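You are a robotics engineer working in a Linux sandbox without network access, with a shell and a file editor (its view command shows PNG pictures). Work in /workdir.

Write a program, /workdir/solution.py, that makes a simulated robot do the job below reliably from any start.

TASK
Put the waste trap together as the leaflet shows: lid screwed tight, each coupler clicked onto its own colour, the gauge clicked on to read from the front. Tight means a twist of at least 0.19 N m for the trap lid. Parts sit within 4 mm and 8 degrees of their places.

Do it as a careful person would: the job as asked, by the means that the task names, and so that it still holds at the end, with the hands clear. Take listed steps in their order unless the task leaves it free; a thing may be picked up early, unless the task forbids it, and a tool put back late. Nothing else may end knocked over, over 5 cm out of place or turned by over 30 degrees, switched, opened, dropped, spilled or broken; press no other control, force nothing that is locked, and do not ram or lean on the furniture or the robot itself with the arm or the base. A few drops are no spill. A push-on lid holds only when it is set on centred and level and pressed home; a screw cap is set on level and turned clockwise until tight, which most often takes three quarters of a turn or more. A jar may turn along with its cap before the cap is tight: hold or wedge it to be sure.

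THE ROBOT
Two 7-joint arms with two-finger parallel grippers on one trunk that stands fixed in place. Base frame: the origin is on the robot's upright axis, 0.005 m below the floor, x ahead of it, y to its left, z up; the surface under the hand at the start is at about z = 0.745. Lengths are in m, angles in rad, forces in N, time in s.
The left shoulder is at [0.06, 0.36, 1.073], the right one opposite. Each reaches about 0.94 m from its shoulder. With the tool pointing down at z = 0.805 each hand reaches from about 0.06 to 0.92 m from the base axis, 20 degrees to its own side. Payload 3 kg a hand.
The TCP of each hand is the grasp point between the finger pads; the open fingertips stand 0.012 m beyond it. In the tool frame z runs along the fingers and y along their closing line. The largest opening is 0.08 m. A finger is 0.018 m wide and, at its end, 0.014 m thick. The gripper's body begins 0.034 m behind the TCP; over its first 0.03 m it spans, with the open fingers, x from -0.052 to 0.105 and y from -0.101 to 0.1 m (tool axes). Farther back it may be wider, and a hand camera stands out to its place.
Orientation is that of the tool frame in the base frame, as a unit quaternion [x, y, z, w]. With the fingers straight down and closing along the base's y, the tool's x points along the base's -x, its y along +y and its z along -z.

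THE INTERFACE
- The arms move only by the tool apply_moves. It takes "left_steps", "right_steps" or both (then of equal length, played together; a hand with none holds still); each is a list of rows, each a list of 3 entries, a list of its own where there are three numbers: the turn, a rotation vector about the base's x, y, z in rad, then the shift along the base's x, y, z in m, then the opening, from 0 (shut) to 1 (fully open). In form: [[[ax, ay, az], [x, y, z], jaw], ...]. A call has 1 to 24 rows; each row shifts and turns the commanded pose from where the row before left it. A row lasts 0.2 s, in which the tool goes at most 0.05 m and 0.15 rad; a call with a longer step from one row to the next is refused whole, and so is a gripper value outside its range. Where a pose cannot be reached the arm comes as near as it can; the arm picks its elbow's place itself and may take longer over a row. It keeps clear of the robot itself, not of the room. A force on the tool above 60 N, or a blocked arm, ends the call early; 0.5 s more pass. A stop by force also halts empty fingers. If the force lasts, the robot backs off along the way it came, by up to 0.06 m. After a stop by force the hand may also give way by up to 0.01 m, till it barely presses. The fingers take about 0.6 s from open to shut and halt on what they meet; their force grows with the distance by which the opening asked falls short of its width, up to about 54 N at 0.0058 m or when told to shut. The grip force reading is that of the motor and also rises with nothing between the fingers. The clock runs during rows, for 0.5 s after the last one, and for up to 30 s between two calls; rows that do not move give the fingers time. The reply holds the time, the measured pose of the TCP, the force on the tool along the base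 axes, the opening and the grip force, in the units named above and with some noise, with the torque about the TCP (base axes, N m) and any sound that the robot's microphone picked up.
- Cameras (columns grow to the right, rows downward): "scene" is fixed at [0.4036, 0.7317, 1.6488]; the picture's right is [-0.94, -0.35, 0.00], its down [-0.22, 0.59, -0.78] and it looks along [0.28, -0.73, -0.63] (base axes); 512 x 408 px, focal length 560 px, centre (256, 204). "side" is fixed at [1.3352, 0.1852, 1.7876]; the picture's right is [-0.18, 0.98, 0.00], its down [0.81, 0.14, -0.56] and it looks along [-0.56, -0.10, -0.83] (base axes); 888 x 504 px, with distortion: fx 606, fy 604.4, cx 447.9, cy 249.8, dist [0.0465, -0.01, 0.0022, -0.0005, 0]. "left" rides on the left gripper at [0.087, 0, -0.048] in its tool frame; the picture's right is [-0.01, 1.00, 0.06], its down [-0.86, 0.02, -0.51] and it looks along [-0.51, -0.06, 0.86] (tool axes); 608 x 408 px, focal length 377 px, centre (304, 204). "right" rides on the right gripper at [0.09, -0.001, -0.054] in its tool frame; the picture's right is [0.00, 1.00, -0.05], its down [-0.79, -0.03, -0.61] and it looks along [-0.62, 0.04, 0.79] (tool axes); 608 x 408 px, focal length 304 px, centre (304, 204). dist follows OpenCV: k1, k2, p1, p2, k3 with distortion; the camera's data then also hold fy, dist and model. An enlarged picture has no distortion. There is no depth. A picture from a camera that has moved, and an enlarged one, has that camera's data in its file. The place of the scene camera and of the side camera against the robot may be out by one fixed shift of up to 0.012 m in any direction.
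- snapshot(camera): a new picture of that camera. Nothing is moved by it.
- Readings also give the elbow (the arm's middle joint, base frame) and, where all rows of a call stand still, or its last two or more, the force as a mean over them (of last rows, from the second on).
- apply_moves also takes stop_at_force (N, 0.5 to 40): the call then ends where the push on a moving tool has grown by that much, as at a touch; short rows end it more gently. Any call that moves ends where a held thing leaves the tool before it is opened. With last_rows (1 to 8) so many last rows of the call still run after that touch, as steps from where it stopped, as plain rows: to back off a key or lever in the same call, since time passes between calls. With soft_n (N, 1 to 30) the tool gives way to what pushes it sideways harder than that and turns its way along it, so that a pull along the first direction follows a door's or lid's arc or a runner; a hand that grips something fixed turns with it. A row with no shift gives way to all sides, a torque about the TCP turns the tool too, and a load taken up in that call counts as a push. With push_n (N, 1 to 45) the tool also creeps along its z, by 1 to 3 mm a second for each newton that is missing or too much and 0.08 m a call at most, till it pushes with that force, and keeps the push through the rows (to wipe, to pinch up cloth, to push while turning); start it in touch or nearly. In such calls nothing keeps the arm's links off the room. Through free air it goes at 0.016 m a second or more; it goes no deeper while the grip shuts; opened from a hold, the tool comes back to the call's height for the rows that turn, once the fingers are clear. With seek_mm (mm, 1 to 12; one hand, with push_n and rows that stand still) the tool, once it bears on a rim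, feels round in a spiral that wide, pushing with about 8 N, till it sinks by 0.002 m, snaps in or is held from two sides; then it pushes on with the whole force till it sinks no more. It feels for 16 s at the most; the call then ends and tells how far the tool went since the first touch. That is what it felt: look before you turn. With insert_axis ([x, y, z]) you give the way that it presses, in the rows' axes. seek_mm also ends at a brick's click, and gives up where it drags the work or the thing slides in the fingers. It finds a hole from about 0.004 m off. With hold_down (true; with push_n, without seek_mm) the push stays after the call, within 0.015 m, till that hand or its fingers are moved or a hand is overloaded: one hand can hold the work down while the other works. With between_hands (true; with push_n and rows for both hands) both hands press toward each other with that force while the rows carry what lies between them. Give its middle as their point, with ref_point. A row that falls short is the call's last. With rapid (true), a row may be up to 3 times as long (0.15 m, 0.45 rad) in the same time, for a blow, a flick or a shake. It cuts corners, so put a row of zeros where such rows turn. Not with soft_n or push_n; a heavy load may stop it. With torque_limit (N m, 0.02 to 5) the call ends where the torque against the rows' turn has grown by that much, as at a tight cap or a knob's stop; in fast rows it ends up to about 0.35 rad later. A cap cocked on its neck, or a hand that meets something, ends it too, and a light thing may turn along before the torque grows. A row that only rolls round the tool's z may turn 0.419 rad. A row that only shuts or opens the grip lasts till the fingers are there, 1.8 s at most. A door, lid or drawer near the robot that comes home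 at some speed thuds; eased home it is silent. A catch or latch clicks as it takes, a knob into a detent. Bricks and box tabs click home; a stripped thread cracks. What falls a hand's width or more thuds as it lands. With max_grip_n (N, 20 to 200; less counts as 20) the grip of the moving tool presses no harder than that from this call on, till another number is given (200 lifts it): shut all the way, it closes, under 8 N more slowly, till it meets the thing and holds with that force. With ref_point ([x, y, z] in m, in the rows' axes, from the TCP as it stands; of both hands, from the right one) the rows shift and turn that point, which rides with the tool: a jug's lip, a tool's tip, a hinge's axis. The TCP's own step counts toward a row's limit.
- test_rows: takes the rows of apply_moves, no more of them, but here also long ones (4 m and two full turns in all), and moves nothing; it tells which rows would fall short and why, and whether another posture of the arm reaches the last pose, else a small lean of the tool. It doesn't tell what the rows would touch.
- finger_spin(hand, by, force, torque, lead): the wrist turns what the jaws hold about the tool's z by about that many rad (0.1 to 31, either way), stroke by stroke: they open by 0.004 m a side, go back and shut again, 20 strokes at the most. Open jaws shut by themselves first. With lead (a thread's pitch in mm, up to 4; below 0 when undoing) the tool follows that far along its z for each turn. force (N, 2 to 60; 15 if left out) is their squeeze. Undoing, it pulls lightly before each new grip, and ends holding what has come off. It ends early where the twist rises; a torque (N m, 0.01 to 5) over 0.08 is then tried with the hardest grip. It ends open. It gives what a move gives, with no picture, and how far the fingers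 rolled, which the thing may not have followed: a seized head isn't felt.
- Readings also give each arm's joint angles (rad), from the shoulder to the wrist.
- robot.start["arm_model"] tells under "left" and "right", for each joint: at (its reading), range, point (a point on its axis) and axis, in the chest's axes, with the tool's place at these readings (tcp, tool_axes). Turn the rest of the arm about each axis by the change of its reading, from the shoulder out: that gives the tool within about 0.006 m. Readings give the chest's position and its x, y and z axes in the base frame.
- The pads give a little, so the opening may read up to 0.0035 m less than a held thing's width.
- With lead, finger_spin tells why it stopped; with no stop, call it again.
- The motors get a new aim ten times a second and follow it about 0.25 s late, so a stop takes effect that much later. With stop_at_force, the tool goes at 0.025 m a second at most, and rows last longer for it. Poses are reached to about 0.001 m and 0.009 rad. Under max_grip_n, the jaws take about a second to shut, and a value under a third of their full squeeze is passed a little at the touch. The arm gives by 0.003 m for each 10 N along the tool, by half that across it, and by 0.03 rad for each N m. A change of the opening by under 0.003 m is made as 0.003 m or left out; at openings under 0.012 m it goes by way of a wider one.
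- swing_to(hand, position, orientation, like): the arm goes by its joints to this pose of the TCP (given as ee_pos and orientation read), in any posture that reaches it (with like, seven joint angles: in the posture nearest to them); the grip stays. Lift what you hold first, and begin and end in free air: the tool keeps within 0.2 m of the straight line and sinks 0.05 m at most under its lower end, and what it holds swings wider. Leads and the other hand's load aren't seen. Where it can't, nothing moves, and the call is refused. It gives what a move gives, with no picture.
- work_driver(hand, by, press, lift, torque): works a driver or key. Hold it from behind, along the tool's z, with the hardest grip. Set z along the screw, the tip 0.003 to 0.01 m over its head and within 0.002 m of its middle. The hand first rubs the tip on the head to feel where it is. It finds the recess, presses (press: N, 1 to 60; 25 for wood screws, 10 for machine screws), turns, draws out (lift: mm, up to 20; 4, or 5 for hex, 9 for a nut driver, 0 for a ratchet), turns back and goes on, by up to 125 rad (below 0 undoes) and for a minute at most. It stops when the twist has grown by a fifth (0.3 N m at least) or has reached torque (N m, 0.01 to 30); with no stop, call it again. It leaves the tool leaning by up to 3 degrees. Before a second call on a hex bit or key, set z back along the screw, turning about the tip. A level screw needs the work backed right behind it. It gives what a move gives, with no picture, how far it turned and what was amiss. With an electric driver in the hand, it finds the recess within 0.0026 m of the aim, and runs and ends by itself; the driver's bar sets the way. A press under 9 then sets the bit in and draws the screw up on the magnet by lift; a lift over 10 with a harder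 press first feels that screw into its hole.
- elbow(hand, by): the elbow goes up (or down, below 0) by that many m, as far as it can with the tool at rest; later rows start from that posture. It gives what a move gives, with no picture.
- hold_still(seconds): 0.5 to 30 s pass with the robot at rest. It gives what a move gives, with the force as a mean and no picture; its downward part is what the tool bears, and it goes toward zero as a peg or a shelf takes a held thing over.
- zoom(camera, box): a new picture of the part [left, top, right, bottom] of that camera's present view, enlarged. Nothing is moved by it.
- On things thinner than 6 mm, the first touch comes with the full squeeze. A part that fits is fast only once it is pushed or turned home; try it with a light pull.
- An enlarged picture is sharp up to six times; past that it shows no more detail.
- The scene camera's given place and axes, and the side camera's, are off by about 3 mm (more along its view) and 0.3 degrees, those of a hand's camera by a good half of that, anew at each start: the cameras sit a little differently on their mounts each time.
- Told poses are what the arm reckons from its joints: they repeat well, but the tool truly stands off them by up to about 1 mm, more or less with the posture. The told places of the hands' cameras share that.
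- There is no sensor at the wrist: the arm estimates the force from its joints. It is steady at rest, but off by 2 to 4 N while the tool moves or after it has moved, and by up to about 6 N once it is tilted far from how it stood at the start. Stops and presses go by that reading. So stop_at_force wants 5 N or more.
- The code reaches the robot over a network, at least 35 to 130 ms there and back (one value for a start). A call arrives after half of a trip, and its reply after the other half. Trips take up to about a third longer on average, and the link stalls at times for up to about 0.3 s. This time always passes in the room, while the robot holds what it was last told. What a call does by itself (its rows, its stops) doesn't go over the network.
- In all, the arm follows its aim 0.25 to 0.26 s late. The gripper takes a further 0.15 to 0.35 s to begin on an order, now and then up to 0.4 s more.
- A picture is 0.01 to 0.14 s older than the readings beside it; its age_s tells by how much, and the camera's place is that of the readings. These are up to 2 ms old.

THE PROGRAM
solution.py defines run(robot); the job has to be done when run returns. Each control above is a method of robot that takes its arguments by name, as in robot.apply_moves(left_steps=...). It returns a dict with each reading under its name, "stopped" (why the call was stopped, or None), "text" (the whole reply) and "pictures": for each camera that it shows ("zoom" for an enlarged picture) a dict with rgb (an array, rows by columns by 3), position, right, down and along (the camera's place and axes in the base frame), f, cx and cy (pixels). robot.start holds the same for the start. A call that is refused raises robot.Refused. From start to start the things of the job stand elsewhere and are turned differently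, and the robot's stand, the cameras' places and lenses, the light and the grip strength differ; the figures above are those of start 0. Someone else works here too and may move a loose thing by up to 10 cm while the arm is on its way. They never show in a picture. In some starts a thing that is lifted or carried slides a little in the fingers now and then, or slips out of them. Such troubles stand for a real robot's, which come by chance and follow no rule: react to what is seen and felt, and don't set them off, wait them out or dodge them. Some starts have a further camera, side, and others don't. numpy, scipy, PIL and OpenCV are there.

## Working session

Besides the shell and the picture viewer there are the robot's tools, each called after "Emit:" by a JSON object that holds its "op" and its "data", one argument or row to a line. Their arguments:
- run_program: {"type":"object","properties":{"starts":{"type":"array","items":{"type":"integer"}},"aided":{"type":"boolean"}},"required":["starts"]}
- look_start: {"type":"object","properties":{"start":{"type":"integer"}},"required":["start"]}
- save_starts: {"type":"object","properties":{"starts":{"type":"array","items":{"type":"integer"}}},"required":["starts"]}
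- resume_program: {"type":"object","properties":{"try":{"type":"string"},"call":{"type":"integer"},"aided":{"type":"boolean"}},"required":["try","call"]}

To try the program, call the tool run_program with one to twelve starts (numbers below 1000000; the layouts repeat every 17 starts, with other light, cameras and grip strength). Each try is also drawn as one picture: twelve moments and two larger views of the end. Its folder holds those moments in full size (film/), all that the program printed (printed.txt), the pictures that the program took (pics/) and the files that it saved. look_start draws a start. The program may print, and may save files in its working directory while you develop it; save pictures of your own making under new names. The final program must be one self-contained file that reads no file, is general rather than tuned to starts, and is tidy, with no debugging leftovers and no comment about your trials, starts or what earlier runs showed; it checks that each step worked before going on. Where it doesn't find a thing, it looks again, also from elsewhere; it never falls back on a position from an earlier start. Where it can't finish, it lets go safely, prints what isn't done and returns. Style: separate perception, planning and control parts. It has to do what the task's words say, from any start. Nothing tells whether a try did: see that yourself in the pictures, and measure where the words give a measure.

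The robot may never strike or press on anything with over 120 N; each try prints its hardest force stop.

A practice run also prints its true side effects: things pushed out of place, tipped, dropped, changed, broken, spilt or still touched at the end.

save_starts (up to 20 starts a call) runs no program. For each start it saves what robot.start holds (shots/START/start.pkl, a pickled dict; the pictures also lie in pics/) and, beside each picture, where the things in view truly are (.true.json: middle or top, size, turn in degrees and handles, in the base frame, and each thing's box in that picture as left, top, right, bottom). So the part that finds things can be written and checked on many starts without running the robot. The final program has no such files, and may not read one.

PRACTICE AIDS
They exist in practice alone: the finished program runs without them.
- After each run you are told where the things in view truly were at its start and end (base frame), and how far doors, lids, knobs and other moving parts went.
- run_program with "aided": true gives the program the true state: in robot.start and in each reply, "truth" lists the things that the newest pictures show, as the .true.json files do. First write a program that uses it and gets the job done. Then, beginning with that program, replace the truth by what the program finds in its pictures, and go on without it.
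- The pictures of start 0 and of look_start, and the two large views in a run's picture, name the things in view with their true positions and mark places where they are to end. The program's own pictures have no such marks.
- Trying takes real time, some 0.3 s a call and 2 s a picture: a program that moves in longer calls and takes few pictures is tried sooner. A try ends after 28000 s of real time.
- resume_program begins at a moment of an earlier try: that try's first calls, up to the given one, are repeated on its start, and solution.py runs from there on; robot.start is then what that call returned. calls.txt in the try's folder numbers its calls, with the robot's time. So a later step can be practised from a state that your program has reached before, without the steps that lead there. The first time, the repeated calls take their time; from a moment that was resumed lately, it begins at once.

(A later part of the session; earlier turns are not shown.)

View /workdir/runs/022_start15/film.png

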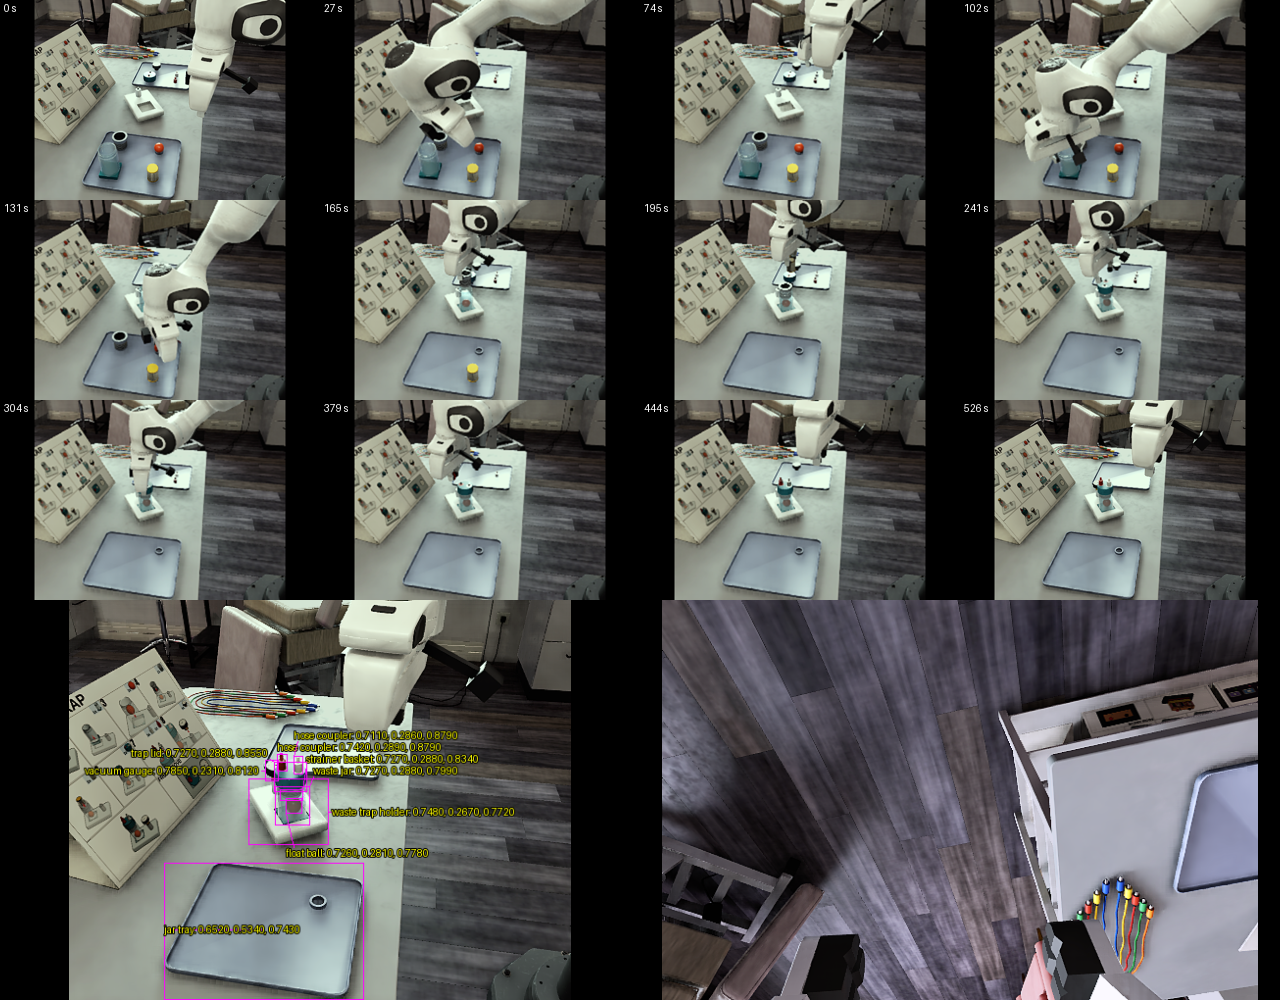

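```bash
cd /workdir && ls dev tools tmp runs | head -120 && wc -l dev/*.py && cat dev/p1_geometry.py dev/p2_models.py dev/p2b_dims.py
```

```text
dev:
aid.py
base0.py
debug.py
p1_geometry.py
p2_models.py
p2b_dims.py
p3_perception.py
p4_survey.py
p5_planning.py
p6_control.py
p7_job.py

runs:
002_start0
003_start0
004_start15
005_start15
006_start15
007_start15
008_start15
009_start15
010_start15
011_start15
013_start9
014_start10
014_start9
015_start15
016_start15
017_start15
018_start0
018_start1
018_start11
018_start12
018_start13
018_start2
018_start3
018_start4
018_start5
018_start6
018_start7
018_start8
019_start15
020_start0
020_start13
020_start15
021_start13
022_start0
022_start13
022_start15
022_start16

tmp:
a.png
b.png
c.png
m.py
o1
o2
t1.py
t2.py
t3.py
whole.py

tools:
build.sh
cam.py
dims.py
ed.py
lib.py
mont.py
tab.py
   35 dev/aid.py
   53 dev/base0.py
   89 dev/debug.py
   86 dev/p1_geometry.py
  167 dev/p2_models.py
   87 dev/p2b_dims.py
  345 dev/p3_perception.py
  106 dev/p4_survey.py
  254 dev/p5_planning.py
  169 dev/p6_control.py
  398 dev/p7_job.py
 1789 total
"""Puts the waste trap together as its leaflet shows.

The parts of this file: geometry, part models, perception, planning, control and the job.
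"""
import itertools
from dataclasses import dataclass, field, replace
from functools import cached_property

import cv2
import numpy as np
from scipy.spatial import cKDTree
from scipy.spatial.transform import Rotation

# ======================================================================================
# Geometry: poses are 4 x 4 matrices, lengths are in m
# ======================================================================================

MM = 1e-3
UP = np.array([0.0, 0.0, 1.0])
TOOL_DOWN = np.diag([-1.0, 1.0, -1.0])


class Trouble(Exception):
    """A step did not work."""


def turn(rotvec):
    return Rotation.from_rotvec(rotvec).as_matrix()


def rotvec_of(matrix):
    return Rotation.from_matrix(matrix).as_rotvec()


def pose_of(rotation, position):
    pose = np.eye(4)
    pose[:3, :3], pose[:3, 3] = rotation, position
    return pose


def standing(position, yaw=0.0):
    return pose_of(turn(UP * yaw), position)


def shifted(pose, by):
    return pose_of(pose[:3, :3], pose[:3, 3] + by)


def turned_about(pose, rotvec, pivot):
    rotation = turn(rotvec)
    return pose_of(rotation @ pose[:3, :3], pivot + rotation @ (pose[:3, 3] - pivot))


def inverse(pose):
    return pose_of(pose[:3, :3].T, -pose[:3, :3].T @ pose[:3, 3])


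def apply(pose, points):
    return np.asarray(points) @ pose[:3, :3].T + pose[:3, 3]


def unit(vectors):
    return vectors / np.maximum(np.linalg.norm(vectors, axis=-1, keepdims=True), 1e-12)


def wrap(angle):
    return (angle + np.pi) % (2 * np.pi) - np.pi


def heading(vector):
    return np.arctan2(vector[1], vector[0])


def yaw_of(pose):
    return heading(pose[:3, 0])


def lean_of(pose):
    return np.arccos(np.clip(pose[2, 2], -1, 1))


def tool_rotation(yaw, tilt=0.0):
    """Fingers down, turned by yaw; a positive tilt swings the fingertips away from the camera."""
    return turn(UP * yaw) @ turn([0, -tilt, 0]) @ TOOL_DOWN


# ======================================================================================
# Part models: nominal sizes in mm, z up from the foot; the kit's scale is measured
# ======================================================================================


def segment(start, end, spacing):
    """Points along a line, with their tangents, as rows of six numbers."""
    start, end = np.array(start, float), np.array(end, float)
    count = max(2, int(np.linalg.norm(end - start) / spacing))
    share = (np.arange(count)[:, None] + 0.5) / count
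    return np.hstack([start + share * (end - start), np.tile(unit(end - start), (count, 1))])


def slab(origin, ray, low, high):
    """The stretch of each ray that lies between two planes."""
    ray = np.where(np.abs(ray) < 1e-9, 1e-9, ray)
    first, second = (low - origin) / ray, (high - origin) / ray
    return np.minimum(first, second), np.maximum(first, second)


@dataclass
class Drum:
    """An upright cylinder. Its edges that show: b bottom rim, t top rim, s sides."""
    radius: float
    bottom: float
    top: float
    edges: str = "bts"
    x: float = 0.0
    top_colour: str = ""
    side_colour: str = ""
    opaque: bool = True

    def rim(self, z, spacing, share=1.0):
        angle = np.linspace(0, 2 * np.pi, max(10, int(6.3 * self.radius * share / spacing)), False)
        cos, sin, zero = np.cos(angle), np.sin(angle), np.zeros_like(angle)
        radius = self.radius * share
        return np.stack([self.x + radius * cos, radius * sin, zero + z, -sin, cos, zero], 1)

    def sides(self, eye, spacing):
        toward = eye[:2] - [self.x, 0]
        half = np.arccos(min(1.0, self.radius / max(np.linalg.norm(toward), 1e-6)))
        feet = [(self.x + self.radius * np.cos(angle), self.radius * np.sin(angle))
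                for angle in heading(toward) + np.array([-half, half])]
        spacing = spacing / max(0.2, np.linalg.norm(toward) / np.linalg.norm(eye))
        return [segment((*foot, self.bottom), (*foot, self.top), spacing) for foot in feet]

    def crossing(self, points, rays, skin):
        flat, along = points[:, :2] - [self.x, 0], rays[:, :2]
        a = np.maximum((along ** 2).sum(1), 1e-9)
        b = (flat * along).sum(1)
        square = b * b - a * ((flat ** 2).sum(1) - (self.radius - skin) ** 2)
        root = np.sqrt(np.maximum(square, 0))
        return (-b - root) / a, (-b + root) / a


@dataclass
class Block:
    """An upright box, with the same marks as a drum."""
    half_x: float
    half_y: float
    bottom: float
    top: float
    edges: str = "bt"
    x: float = 0.0
    y: float = 0.0
    top_colour: str = ""
    side_colour: str = ""
    opaque: bool = True

    def rim(self, z, spacing, share=1.0):
        corners = [(self.x + i * share * self.half_x, self.y + j * share * self.half_y, z)
                   for i, j in ((1, 1), (-1, 1), (-1, -1), (1, -1))]
        return np.vstack([segment(corners[i - 1], corners[i], spacing) for i in range(4)])

    def crossing(self, points, rays, skin):
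        half_x, half_y = self.half_x - skin, self.half_y - skin
        in_x = slab(points[:, 0] - self.x, rays[:, 0], -half_x, half_x)
        in_y = slab(points[:, 1] - self.y, rays[:, 1], -half_y, half_y)
        return np.maximum(in_x[0], in_y[0]), np.minimum(in_x[1], in_y[1])

    @property
    def bounds(self):
        return np.array([[self.x - self.half_x, self.y - self.half_y, self.bottom],
                         [self.x + self.half_x, self.y + self.half_y, self.top]]) * MM


class Shape:
    """A rigid thing made of drums and blocks. Its methods take and give metres."""
    SKIN = 0.12

    def __init__(self, solids, spacing=3.0, headings=1):
        self.solids, self.spacing, self.headings = solids, spacing, headings
        self.height = max(solid.top for solid in solids) * MM
        self.middle = np.array([solids[0].x * MM, 0, (solids[0].bottom * MM + self.height) / 2])

    @cached_property
    def rims(self):
        return np.vstack([
            solid.rim(z, self.spacing) for solid in self.solids
            for key, z in (("b", solid.bottom), ("t", solid.top)) if key in solid.edges])

    @cached_property
    def patches(self):
        """Points on the coloured faces, and the index of each one's colour."""
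        found = []
        for solid in self.solids:
            if solid.top_colour:
                found += [(solid.rim(solid.top, 2 * self.spacing, share), solid.top_colour)
                          for share in (0.5, 0.8)]
            if solid.side_colour:
                found += [(solid.rim(z, 2 * self.spacing), solid.side_colour)
                          for z in np.linspace(solid.bottom, solid.top, 4)[1:3]]
        points = np.vstack([rim[:, :3] for rim, _ in found]) * MM
        return points, np.hstack([[COLOURS.index(name)] * len(rim) for rim, name in found])

    @cached_property
    def cloud(self):
        """Points all over the surface, for clearances."""
        rims = []
        for solid in self.solids:
            levels = np.linspace(solid.bottom, solid.top, 2 + int((solid.top - solid.bottom) / 12))
            rims += [solid.rim(z, 6.0) for z in levels]
            rims += [solid.rim(solid.top, 9.0, share) for share in (0.3, 0.65)]
        points = np.vstack(rims)[:, :3]
        return points[np.unique(np.round(points / 3.5), axis=0, return_index=True)[1]] * MM

    @cached_property
    def radius(self):
        return np.linalg.norm((self.cloud - self.middle)[:, :2], axis=1).max()

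    def outline(self, eye):
        """The edge points that an eye at this place sees, and their tangents."""
        sides = [line for solid in self.solids if "s" in solid.edges
                 for line in solid.sides(eye / MM, self.spacing)]
        edges = np.vstack([self.rims] + sides)
        edges = edges[~self.hides(edges[:, :3] * MM, eye)]
        return edges[:, :3] * MM, edges[:, 3:]

    def hides(self, points, eye, glass=False):
        rays, points = (eye - points) / MM, points / MM
        hidden = np.zeros(len(points), bool)
        for solid in self.solids:
            if solid.opaque or glass:
                enter, leave = solid.crossing(points, rays, self.SKIN)
                low, high = slab(points[:, 2], rays[:, 2], solid.bottom + self.SKIN,
                                 solid.top - self.SKIN)
                hidden |= np.maximum(np.maximum(enter, low), 0) < np.minimum(np.minimum(leave, high), 1)
        return hidden


class Sphere(Shape):
    def __init__(self, radius, colour):
        rise = radius * np.array([0.3, 0.6, 0.85, 0.98])
        super().__init__([Drum(np.sqrt(radius ** 2 - z ** 2), radius - z, radius + z,
                               side_colour=colour) for z in rise], spacing=4.0)
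        self.radius, self.height, self.middle = radius * MM, 2 * radius * MM, UP * radius * MM

    def outline(self, eye):
        toward = eye - self.middle
        sine, axis = self.radius / np.linalg.norm(toward), unit(toward)
        angles = np.linspace(0, 2 * np.pi, 60, False)
        outward = turn(angles[:, None] * axis) @ unit(np.cross(axis, [1.0, 0.3, 0.0]))
        points = self.middle + self.radius * (sine * axis + np.sqrt(1 - sine ** 2) * outward)
        return points, np.cross(axis, outward)


COLOURS = ("teal", "red", "orange", "warm", "yellow", "dark", "pale")
POCKET_X, POCKET_FLOOR, HOLDER_TOP = -29.9, 11.8, 26.0
POST_X, POST_TOP = 52.0, 60.0
LID_TOP, PORT_X = 27.0, 16.0


def stem(x, z):
    return [Drum(3.9, z - 1, z + 6.5, "s", x=x), Drum(2.8, z, z + 9.0, "t", x=x)]


def post(x):
    return [Drum(11.8, HOLDER_TOP, POST_TOP - 0.7, x=x),
            Drum(11.2, HOLDER_TOP, POST_TOP, "t", x=x, top_colour="pale"), *stem(x, POST_TOP)]


SHAPES = {
    "holder": Shape([
        Block(84.4, 54.4, 1.0, HOLDER_TOP - 1.5, top_colour="pale"),
        Block(28.85, 28.85, 20.0, HOLDER_TOP, "t", x=POCKET_X, opaque=False),
        *post(POST_X)], spacing=4.0, headings=24),
    "jar": Shape([
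        Block(27.5, 27.5, 0.5, 13.7, top_colour="teal", side_colour="teal"),
        Drum(27.6, 14.0, 80.0, "s", opaque=False),
        Drum(25.2, 80.0, 100.0, "t", opaque=False),
        Drum(23.1, 80.0, 100.0, "t", opaque=False)], spacing=4.0, headings=7),
    "ball": Sphere(15.8, "orange"),
    "ball behind glass": Sphere(15.8, "warm"),
    "basket": Shape([
        Drum(21.4, 0.7, 40.0, "bs"),
        Drum(24.95, 40.0, 50.0),
        Drum(18.85, 45.0, 50.0, "t", top_colour="dark")]),
    "filter": Shape([
        Drum(16.6, 0.7, 3.0, "b"),
        Drum(16.5, 3.0, 42.0, "s"),
        Drum(16.7, 42.0, 43.7, "bt"),
        Drum(15.6, 43.0, 45.0, "t", top_colour="yellow")], spacing=2.5),
    "filter top": Shape([Drum(15.6, 43.0, 45.0, "t", top_colour="yellow")], spacing=1.5),
    "lid": Shape([
        Drum(29.4, 0.0, LID_TOP - 1.1, side_colour="teal"),
        Drum(28.4, 20.0, LID_TOP, "t", top_colour="teal"),
        Drum(10.5, 20.0, LID_TOP + 0.15, "t", x=-PORT_X, top_colour="red"),
        Drum(10.5, 20.0, LID_TOP + 0.15, "t", x=PORT_X, top_colour="pale"),
        *stem(-PORT_X, LID_TOP), *stem(PORT_X, LID_TOP)], headings=12),
    **{f"{name} coupler": Shape([
        Drum(7.95, 0.4, 17.6, side_colour=colour),
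        Drum(7.2, 17.0, 18.7, "t", top_colour=colour),
        Drum(3.5, 18.7, 28.0, ""),
        Drum(2.8, 28.0, 31.0, "t", top_colour=colour)], spacing=1.5)
       for name, colour in (("red", "red"), ("white", "pale"))},
    "gauge": Shape([
        Drum(10.7, 0.5, 14.0, "bs"),
        Drum(21.45, 15.2, 29.2, side_colour="dark"),
        Drum(19.15, 28.0, 31.0, "t", top_colour="pale")], spacing=2.5),
}


@dataclass
class Part:
    """One step of the leaflet. Lengths are nominal, in mm."""
    name: str
    base: str               # what it goes onto
    seat: tuple             # x and z of its foot there
    entry: float            # how far it slides in or on
    girth: float            # its width where it is gripped
    tips: float             # how far above its foot the fingertips end
    squeeze: float = 200.0  # the grip's limit, in N
    short: float = 0.0      # the last stretch of that, over which it falls, is screwed or clicks
    play: float = 3.5       # how far off its seat it may stand
    keyed: bool = False     # whether it has to face as its base does
    clicks: bool = False
    looks: str = ""         # the shape that it shows when in place, if not its own


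LEAFLET = [
    Part("jar", "holder", (POCKET_X, POCKET_FLOOR), entry=14.2, girth=55, tips=70, keyed=True),
    Part("ball", "jar", (0, 14.0), entry=86, girth=31.6, tips=9, squeeze=25, short=81, play=13,
         looks="ball behind glass"),
    Part("basket", "jar", (0, 60.0), entry=40, girth=50, tips=41.5, squeeze=35),
    Part("filter", "basket", (0, 4.0), entry=46, girth=33.3, tips=35, squeeze=25, short=15,
         looks="filter top"),
    Part("lid", "jar", (0, 88.6), entry=21.4, girth=58.8, tips=7, short=5),
    Part("red coupler", "lid", (-PORT_X, LID_TOP), entry=9, girth=16, tips=5, short=1, clicks=True),
    Part("white coupler", "lid", (PORT_X, LID_TOP), entry=9, girth=16, tips=5, short=1, clicks=True),
    Part("gauge", "holder", (POST_X, POST_TOP), entry=9, girth=43, tips=16, short=1, clicks=True,
         keyed=True),
]
```

```bash
cd /workdir && cat dev/p3_perception.py dev/p4_survey.py
```

```text
def finger_blocks(width):
    """The two fingers in the tool frame, at this opening."""
    half = width / MM / 2
    return [block for side in (-1, 1) for block in (
        Block(9.5, 7.5, -10.0, 11.0, y=side * (half + 7.5)),
        Block(11.0, 10.0, -36.0, -10.0, y=side * (half + 17.0)))]


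@dataclass
class Body:
    """A shape at a pose, with the kit's scale."""
    shape: Shape
    pose: np.ndarray
    scale: float = 1.0

    def world(self, points):
        return apply(self.pose, np.asarray(points) * self.scale)

    def local(self, points):
        return apply(inverse(self.pose), points) / self.scale

    def at(self, pose):
        return Body(self.shape, pose, self.scale)

    def hides(self, points, eye):
        return self.shape.hides(self.local(points), self.local(eye))

    def covers(self, points):
        """Which points have the body over or under them."""
        return self.shape.hides(self.local(points - UP), self.local(points + UP), glass=True)

    @property
    def middle(self):
        return self.world(self.shape.middle)

    @property
    def cloud(self):
        return self.world(self.shape.cloud)


# ======================================================================================
# Perception: part models are fitted to the edges and colours in hand camera pictures
# ======================================================================================


@dataclass
class Mount:
    """How a hand camera truly sits against its told pose."""
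    error: np.ndarray = field(default_factory=lambda: np.eye(4))
    calibrated: bool = False


class View:
    """A picture with its camera, and the edge and colour maps that fits are scored on."""
    BINS = 12

    def __init__(self, picture, mount, blockers=()):
        self.rgb = np.ascontiguousarray(picture["rgb"], np.uint8)
        axes = np.column_stack([picture[key] for key in ("right", "down", "along")])
        self.told = pose_of(Rotation.from_matrix(axes).as_matrix(), picture["position"])
        self.focal, self.centre = picture["f"], np.array([picture["cx"], picture["cy"]]) - 0.5
        self.size = np.array(self.rgb.shape[1::-1])
        self.mount, self.blockers = mount, list(blockers)

    @property
    def pose(self):
        return self.told @ self.mount.error

    @property
    def eye(self):
        return self.pose[:3, 3]

    def project(self, points):
        seen = apply(inverse(self.pose), points)
        return self.centre + self.focal * seen[..., :2] / np.maximum(seen[..., 2:], 1e-3)

    def contains(self, pixels, border=3):
        return ((pixels > border) & (pixels < self.size - 1 - border)).all(-1)

    def shows(self, points):
        shown = self.contains(self.project(points))
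        for blocker in self.blockers:
            shown &= ~blocker.hides(points, self.eye)
        return shown

    def pixel_size(self, point):
        return max(apply(inverse(self.pose), point)[2], 1e-3) / self.focal

    def sample(self, maps, layers, pixels):
        column = np.clip(pixels[..., 0] + 0.5, 0, self.size[0] - 1).astype(np.intp)
        row = np.clip(pixels[..., 1] + 0.5, 0, self.size[1] - 1).astype(np.intp)
        return maps[layers, row, column]

    @cached_property
    def edges(self):
        """Edge pixels (column, row) and the direction across each."""
        smooth = cv2.GaussianBlur(np.sqrt(self.rgb.astype(np.float32) + 12) * 24, (0, 0), 1.1)
        slopes = [cv2.Sobel(smooth, cv2.CV_32F, *order) for order in ((1, 0), (0, 1))]
        strongest = np.hypot(*slopes).argmax(2)[..., None]
        dx, dy = (np.take_along_axis(slope, strongest, 2)[..., 0] for slope in slopes)
        steep = np.hypot(dx, dy)
        low = max(13.0, 2.6 * np.percentile(steep, 35))
        found = cv2.Canny((8 * dx).astype(np.int16), (8 * dy).astype(np.int16),
                          8 * low, 13 * low, L2gradient=True) > 0
        no_halo = steep > 0.27 * cv2.dilate(steep, cv2.getStructuringElement(cv2.MORPH_ELLIPSE, (11, 11)))
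        no_shadow = np.hypot(*(d - cv2.GaussianBlur(d, (0, 0), 4) for d in (dx, dy))) > 0.33 * steep
        rows, columns = np.nonzero(found & no_halo & no_shadow)
        return np.column_stack([columns, rows]), np.arctan2(dy[rows, columns], dx[rows, columns])

    @cached_property
    def edge_distances(self):
        """For each direction, how far every pixel is from an edge that runs that way."""
        pixels, across = self.edges
        maps = []
        for index in range(self.BINS):
            alike = np.abs(wrap(2 * (across - index * np.pi / self.BINS))) < 0.62
            blank = np.ones(self.rgb.shape[:2], np.uint8)
            blank[pixels[alike, 1], pixels[alike, 0]] = 0
            maps.append(np.minimum(cv2.distanceTransform(blank, cv2.DIST_L2, 3), 999))
        return np.array(maps, np.float16)

    @staticmethod
    def edge_keys(pixels, across):
        return np.column_stack([pixels, 5 * np.cos(2 * across), 5 * np.sin(2 * across)])

    @cached_property
    def edge_tree(self):
        return cKDTree(np.vstack([self.edge_keys(*self.edges), np.full(4, -999)]))

    @cached_property
    def colours(self):
        smooth = cv2.GaussianBlur(self.rgb, (0, 0), 0.8)
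        hsv = cv2.cvtColor(smooth, cv2.COLOR_RGB2HSV)
        hue, rich, value = 2.0 * hsv[..., 0], hsv[..., 1] / 255, hsv[..., 2]
        light, warmth = np.percentile(value, 70), (smooth[..., 0] + 1.0) / (smooth[..., 1] + 1.0)
        masks = {
            "teal": (hue > 155) & (hue < 207) & (rich > 0.4) & (value > 12),
            "red": ((hue > 335) | (hue < 9)) & (rich > 0.42) & (value > 25),
            "orange": (hue > 3) & (hue < 30) & (rich > 0.55) & (value > 35),
            "warm": warmth > np.median(warmth) + 0.05,
            "yellow": (hue > 34) & (hue < 72) & (rich > 0.4) & (value > 40),
            "dark": value < 0.45 * light,
            "pale": (rich < 0.3) & (value > 0.45 * light),
        }
        return np.array([masks[name] for name in COLOURS])


class Sighting:
    """What one view should show of a body: edge points and coloured points, in the base frame."""

    def __init__(self, body, view, choose=None):
        self.view, shape, eye = view, body.shape, body.local(view.eye)
        choose = choose or view.shows
        points, tangents = shape.outline(eye)
        shown = choose(body.world(points))
        self.share = shown.mean()
        self.points = body.world(points[shown])
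        along = view.project(body.world(points[shown] + tangents[shown] * 1e-4))
        along = unit(along - view.project(self.points))
        self.normals = np.column_stack([-along[:, 1], along[:, 0]])
        self.across = heading(self.normals.T)
        self.bins = np.round(self.across * View.BINS / np.pi).astype(int) % View.BINS
        patches, colours = shape.patches
        shown = ~shape.hides(patches, eye, glass=True) & choose(body.world(patches))
        self.patches, self.colours = body.world(patches[shown]), colours[shown]
        self.pixel = view.pixel_size(body.middle)

    def edge_agreement(self, points, tolerance):
        gaps = self.view.sample(self.view.edge_distances, self.bins, self.view.project(points))
        return np.maximum(0, 1 - gaps.astype(np.float32) / max(2.2, tolerance / self.pixel))

    def colour_agreement(self, patches):
        return self.view.sample(self.view.colours, self.colours, self.view.project(patches))

    def nearest_edges(self):
        """The picture's edge pixel for each edge point, and how far off it is."""
        tree = self.view.edge_tree
        gaps, index = tree.query(View.edge_keys(self.view.project(self.points), self.across))
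        return tree.data[index, :2], gaps


def sightings_of(body, views):
    near = [view for view in views if view.contains(view.project(body.middle), border=-250)]
    return [seen for seen in (Sighting(body, view) for view in near) if seen.share > 0.2]


@dataclass
class Freedom:
    """How far a fit may move a body: shifts and turns in the given frame, then its scale."""
    spread: np.ndarray
    frame: np.ndarray

    @classmethod
    def resting(cls, body, shift, rise, yaw=0.0, lean=0.0, scale=0.0):
        spread = np.array([shift, shift, rise, lean, lean, yaw, scale])
        return cls(spread, standing(body.middle))

    def motions(self, steps):
        """Rotation, growth and shift for each step, given in units of the spread."""
        steps, axes = np.atleast_2d(steps) * self.spread, self.frame[:3, :3]
        return turn(steps[:, 3:6] @ axes.T), 1 + steps[:, 6], steps[:, :3] @ axes.T

    def carry(self, points, motions):
        rotation, growth, shift = motions
        pivot = self.frame[:3, 3]
        linear = (rotation * growth[:, None, None]).transpose(0, 2, 1)
        return (points - pivot) @ linear + (pivot + shift)[:, None]

    def move(self, body, step):
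        motions = self.motions(step)
        origin = self.carry(body.pose[None, :3, 3], motions)[0, 0]
        pose = pose_of(motions[0][0] @ body.pose[:3, :3], origin)
        return Body(body.shape, pose, body.scale * motions[1][0])


@dataclass
class Fit:
    body: Body
    edges: float = 0.0
    colour: float = 0.0

    @property
    def quality(self):
        return self.edges * (0.3 + 0.7 * min(1.0, self.colour / 0.6))


def score_steps(sightings, freedom, steps, tolerance):
    motions = freedom.motions(steps)
    edges = np.hstack([seen.edge_agreement(freedom.carry(seen.points, motions), tolerance)
                       for seen in sightings])
    colours = np.hstack([seen.colour_agreement(freedom.carry(seen.patches, motions))
                         for seen in sightings])
    return (edges.mean(1) + 0.1) * (0.4 + 0.6 * colours.sum(1) / max(1, colours.shape[1]))


def judge(body, views):
    """The shares of a body's edges and colours that the views bear out."""
    sightings = sightings_of(body, views)
    if not sightings:
        return Fit(body)
    edges = np.hstack([seen.edge_agreement(seen.points, 0.7 * MM) > 0.25 for seen in sightings])
    colours = np.hstack([seen.colour_agreement(seen.patches) for seen in sightings])
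    return Fit(body, edges.mean(), colours.mean() if len(colours) else 1.0)


def search(body, views, freedom, count):
    """The best step of a random search that narrows down round by round."""
    sightings, random = sightings_of(body, views), np.random.default_rng(0)
    if not sightings:
        return np.zeros(7)
    free = freedom.spread > 0
    steps = np.vstack([np.zeros(7), random.normal(size=(3 * count, 7)) * free])
    tolerance, jitter = 0.8 * freedom.spread[:3].max(), 0.35
    for _ in range(9):
        scores = score_steps(sightings, freedom, steps, max(tolerance, 0.6 * MM))
        best = steps[np.argsort(0.002 * (steps ** 2).sum(1) - scores)[:count // 16]]
        base, first, second = best[random.integers(len(best), size=(3, count))]
        noise = jitter * random.normal(size=(count, 7)) * free
        steps = np.vstack([best, base + 0.5 * (first - second) + noise])
        tolerance, jitter = 0.7 * tolerance, 0.68 * jitter
    return best[0]


def align(state, sight, project):
    """Gauss-Newton on the gaps between model edges and picture edges, with a unit prior.

    sight(state) gives the sightings; project(sightings, state, other) gives the pixels of
    their edge points at another state.
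    """
    for width in (0.7, 0.5, 0.4, 0.3, 0.3, 0.25):
        sightings = sight(state)
        if not sightings:
            break
        targets, weights = [], []
        for seen in sightings:
            pixels, gaps = seen.nearest_edges()
            trust = 1 / (1 + (gaps / max(2.0, width * MM / seen.pixel)) ** 4)
            targets.append(pixels)
            weights.append(trust * seen.pixel / max(0.7 * MM, 2 * seen.pixel))
        normals = np.vstack([seen.normals for seen in sightings]) * np.hstack(weights)[:, None]
        here = project(sightings, state, state)
        slopes = np.column_stack([
            ((project(sightings, state, state + 0.01 * axis) - here) * normals).sum(1) / 0.01
            for axis in np.eye(len(state))])
        gaps = ((np.vstack(targets) - here) * normals).sum(1)
        state = state + np.linalg.solve(slopes.T @ slopes + np.eye(len(state)),
                                        slopes.T @ gaps - state)
    return state


def moved_points(seen, old, new):
    return new.world(old.local(seen.points))


def fit(body, views, freedom, count=400):
    """The pose near the body's that the views bear out best."""
    def sight(step):
        return sightings_of(freedom.move(body, step), views)

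    def project(sightings, step, other):
        old, new = freedom.move(body, step), freedom.move(body, other)
        return np.vstack([seen.view.project(moved_points(seen, old, new)) for seen in sightings])

    step = align(search(body, views, freedom, count), sight, project)
    return judge(freedom.move(body, step), views)


def calibrate(body, views, mount):
    """Finds the mount's error from views of one standing body from many sides."""
    freedom = Freedom.resting(body, 8 * MM, 8 * MM, yaw=0.2 * (body.shape.headings > 1), scale=0.05)

    def adopt(state):
        mount.error = pose_of(turn(0.003 * state[10:]), 2 * MM * state[7:10])
        return freedom.move(body, state[:7])

    def sight(state):
        return sightings_of(adopt(state), views)

    def project(sightings, state, other):
        old, new = adopt(state), adopt(other)
        return np.vstack([seen.view.project(moved_points(seen, old, new)) for seen in sightings])

    def middles(state):
        middle = adopt(state).middle
        return np.hstack([view.project(middle) * size for view, size in zip(views, sizes)])

    state = np.zeros(13)
    adopt(state)
    singles = [(view, fit(body, [view], freedom)) for view in views]
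    singles = [(view, single.body) for view, single in singles if single.quality > 0.4]
    if len(singles) < 4:
        return Fit(body)
    views = [view for view, _ in singles]
    sizes = [view.pixel_size(body.middle) / (0.25 * MM) for view in views]
    targets = np.hstack([view.project(single.middle) * size
                         for (view, single), size in zip(singles, sizes)])
    for _ in range(3):
        here = middles(state)
        slopes = np.column_stack([(middles(state + 0.01 * axis) - here) / 0.01 for axis in np.eye(13)])
        state += np.linalg.solve(slopes.T @ slopes + np.eye(13), slopes.T @ (targets - here) - state)
    adopt(state)
    state[:7] = search(body, views, freedom, 400)
    return judge(adopt(align(state, sight, project)), views)



WORK_AREA = ((0.45, 1.0), (-0.75, 0.8))
TILE = 0.1


def thinned(points):
    return np.arange(len(points)) % max(1, len(points) // 40) == 0


def scan(attitudes, view, taken, keep=4):
    """The places where a view looks most like a body that rests in one of the given attitudes."""
    pitch = np.clip(0.12 * attitudes[0].shape.radius, 2 * MM, 6 * MM)
    steps = np.arange(-TILE / 2, TILE / 2, pitch)
    grid = np.array([(x, y, 0) for x in steps for y in steps])
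    found = []
    for x, y in itertools.product(*(np.arange(low, high, TILE) for low, high in WORK_AREA)):
        centre, free = np.array([x, y, attitudes[0].middle[2]]), grid
        if not view.contains(view.project(centre), border=-40):
            continue
        for other in taken:
            free = free[~other.covers(centre + free)]
        for attitude in attitudes:
            body = attitude.at(shifted(attitude.pose, centre - attitude.middle))
            seen = Sighting(body, view, thinned)
            colour = seen.colour_agreement(seen.patches + free[:, None]).sum(1)
            colour = (colour + 1) / (len(seen.patches) + 1)
            if colour.max(initial=0) < 0.2:
                break
            shifts, colour = free[colour > 0.35], colour[colour > 0.35]
            edges = seen.edge_agreement(seen.points + shifts[:, None], 1.5 * pitch).mean(1)
            scores = edges * (0.3 + 0.7 * colour)
            found += [(scores[i], body, shifts[i]) for i in np.argsort(-scores)[:12]]
    best = []
    for _, body, shift in sorted(found, key=lambda entry: -entry[0]):
        body = body.at(shifted(body.pose, shift))
        if all(np.abs(body.cloud - other.cloud).max() > 4 * pitch for other in best):
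            best.append(body)
        if len(best) == keep:
            break
    return best


def find(attitudes, views, taken=(), slack=4 * MM, growth=0.0):
    """Looks for a body all over the views, and weighs each likely place in every view."""
    def freedom(body, shift):
        return Freedom.resting(body, shift, 0.0, yaw=0.12 * (len(attitudes) > 1), scale=growth)

    singles = [fit(body, [view], freedom(body, 4 * MM), 160)
               for view in views for body in scan(attitudes, view, taken)]
    best = Fit(attitudes[0])
    for single in sorted(singles, key=lambda each: -each.quality)[:6]:
        showing = [seen.view for seen in sightings_of(single.body, views) if seen.share > 0.6]
        fits = [fit(single.body, [view], freedom(single.body, slack), 160) for view in showing]
        if fits:
            edges = sum(each.edges for each in fits) / (len(fits) + 0.1)
            agreed = Fit(single.body, edges, np.mean([each.colour for each in fits]))
            best = max(best, agreed, key=lambda each: each.quality)
    return best


DIAL_TOP, DIAL_PIXELS = 31.0, 2.5
DIAL_STROKES = [(210, 0.0)] + [(210 - 24 * i, 15.5 if i % 2 else 13.7) for i in range(11)]


def dial_pattern(angle):
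    """The needle and the ticks of a dial that is turned by this angle."""
    pattern = np.zeros((93, 93), np.uint8)
    for degrees, inner in DIAL_STROKES:
        way = turn(UP * (angle + np.radians(degrees)))[:2, 0] * DIAL_PIXELS
        ends = [np.round(16 * (46 + radius * way)).astype(int).tolist() for radius in (inner, 17.5)]
        cv2.line(pattern, *ends, 255, 2, cv2.LINE_AA, 4)
    return cv2.GaussianBlur(pattern, (0, 0), 0.7)


def read_dial(gauge, views):
    """The gauge turned about its axis so that its dial lies as the views show it, or None."""
    x, y = np.meshgrid(*[np.arange(-51, 52) / DIAL_PIXELS] * 2)
    points = gauge.world(np.stack([x, y, np.full(x.shape, DIAL_TOP)], -1) * MM)
    on_dial, inks = np.hypot(x, y) < 17, []
    for view in views:
        grey = cv2.cvtColor(view.rgb, cv2.COLOR_RGB2GRAY)
        face = cv2.remap(grey, view.project(points).astype(np.float32), None, cv2.INTER_LINEAR)
        shown = on_dial & view.shows(points.reshape(-1, 3)).reshape(x.shape)
        inks.append(cv2.morphologyEx(face, cv2.MORPH_BLACKHAT, np.ones((9, 9))) * shown)

    def likeness(angle):
        pattern = dial_pattern(angle)
        return max(cv2.matchTemplate(ink, pattern, cv2.TM_CCOEFF_NORMED).max() for ink in inks)

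    angle = max(np.radians(np.arange(0, 360, 0.5)), key=likeness)
    return gauge.at(gauge.pose @ standing(np.zeros(3), angle)) if likeness(angle) > 0.25 else None


def is_bare(spot, radius, views):
    """Whether a view shows nothing but an even surface around this spot."""
    ring = spot + radius * turn(np.linspace(0, 2 * np.pi, 24)[:, None] * UP)[:, 0]
    for view in views:
        if view.shows(ring).all():
            patch = np.zeros(view.rgb.shape[:2], np.uint8)
            cv2.fillConvexPoly(patch, view.project(ring).astype(np.int32), 1)
            columns, rows = view.edges[0].T
            if patch[rows, columns].sum() < 0.003 * patch.sum():
                return True
    return False
```

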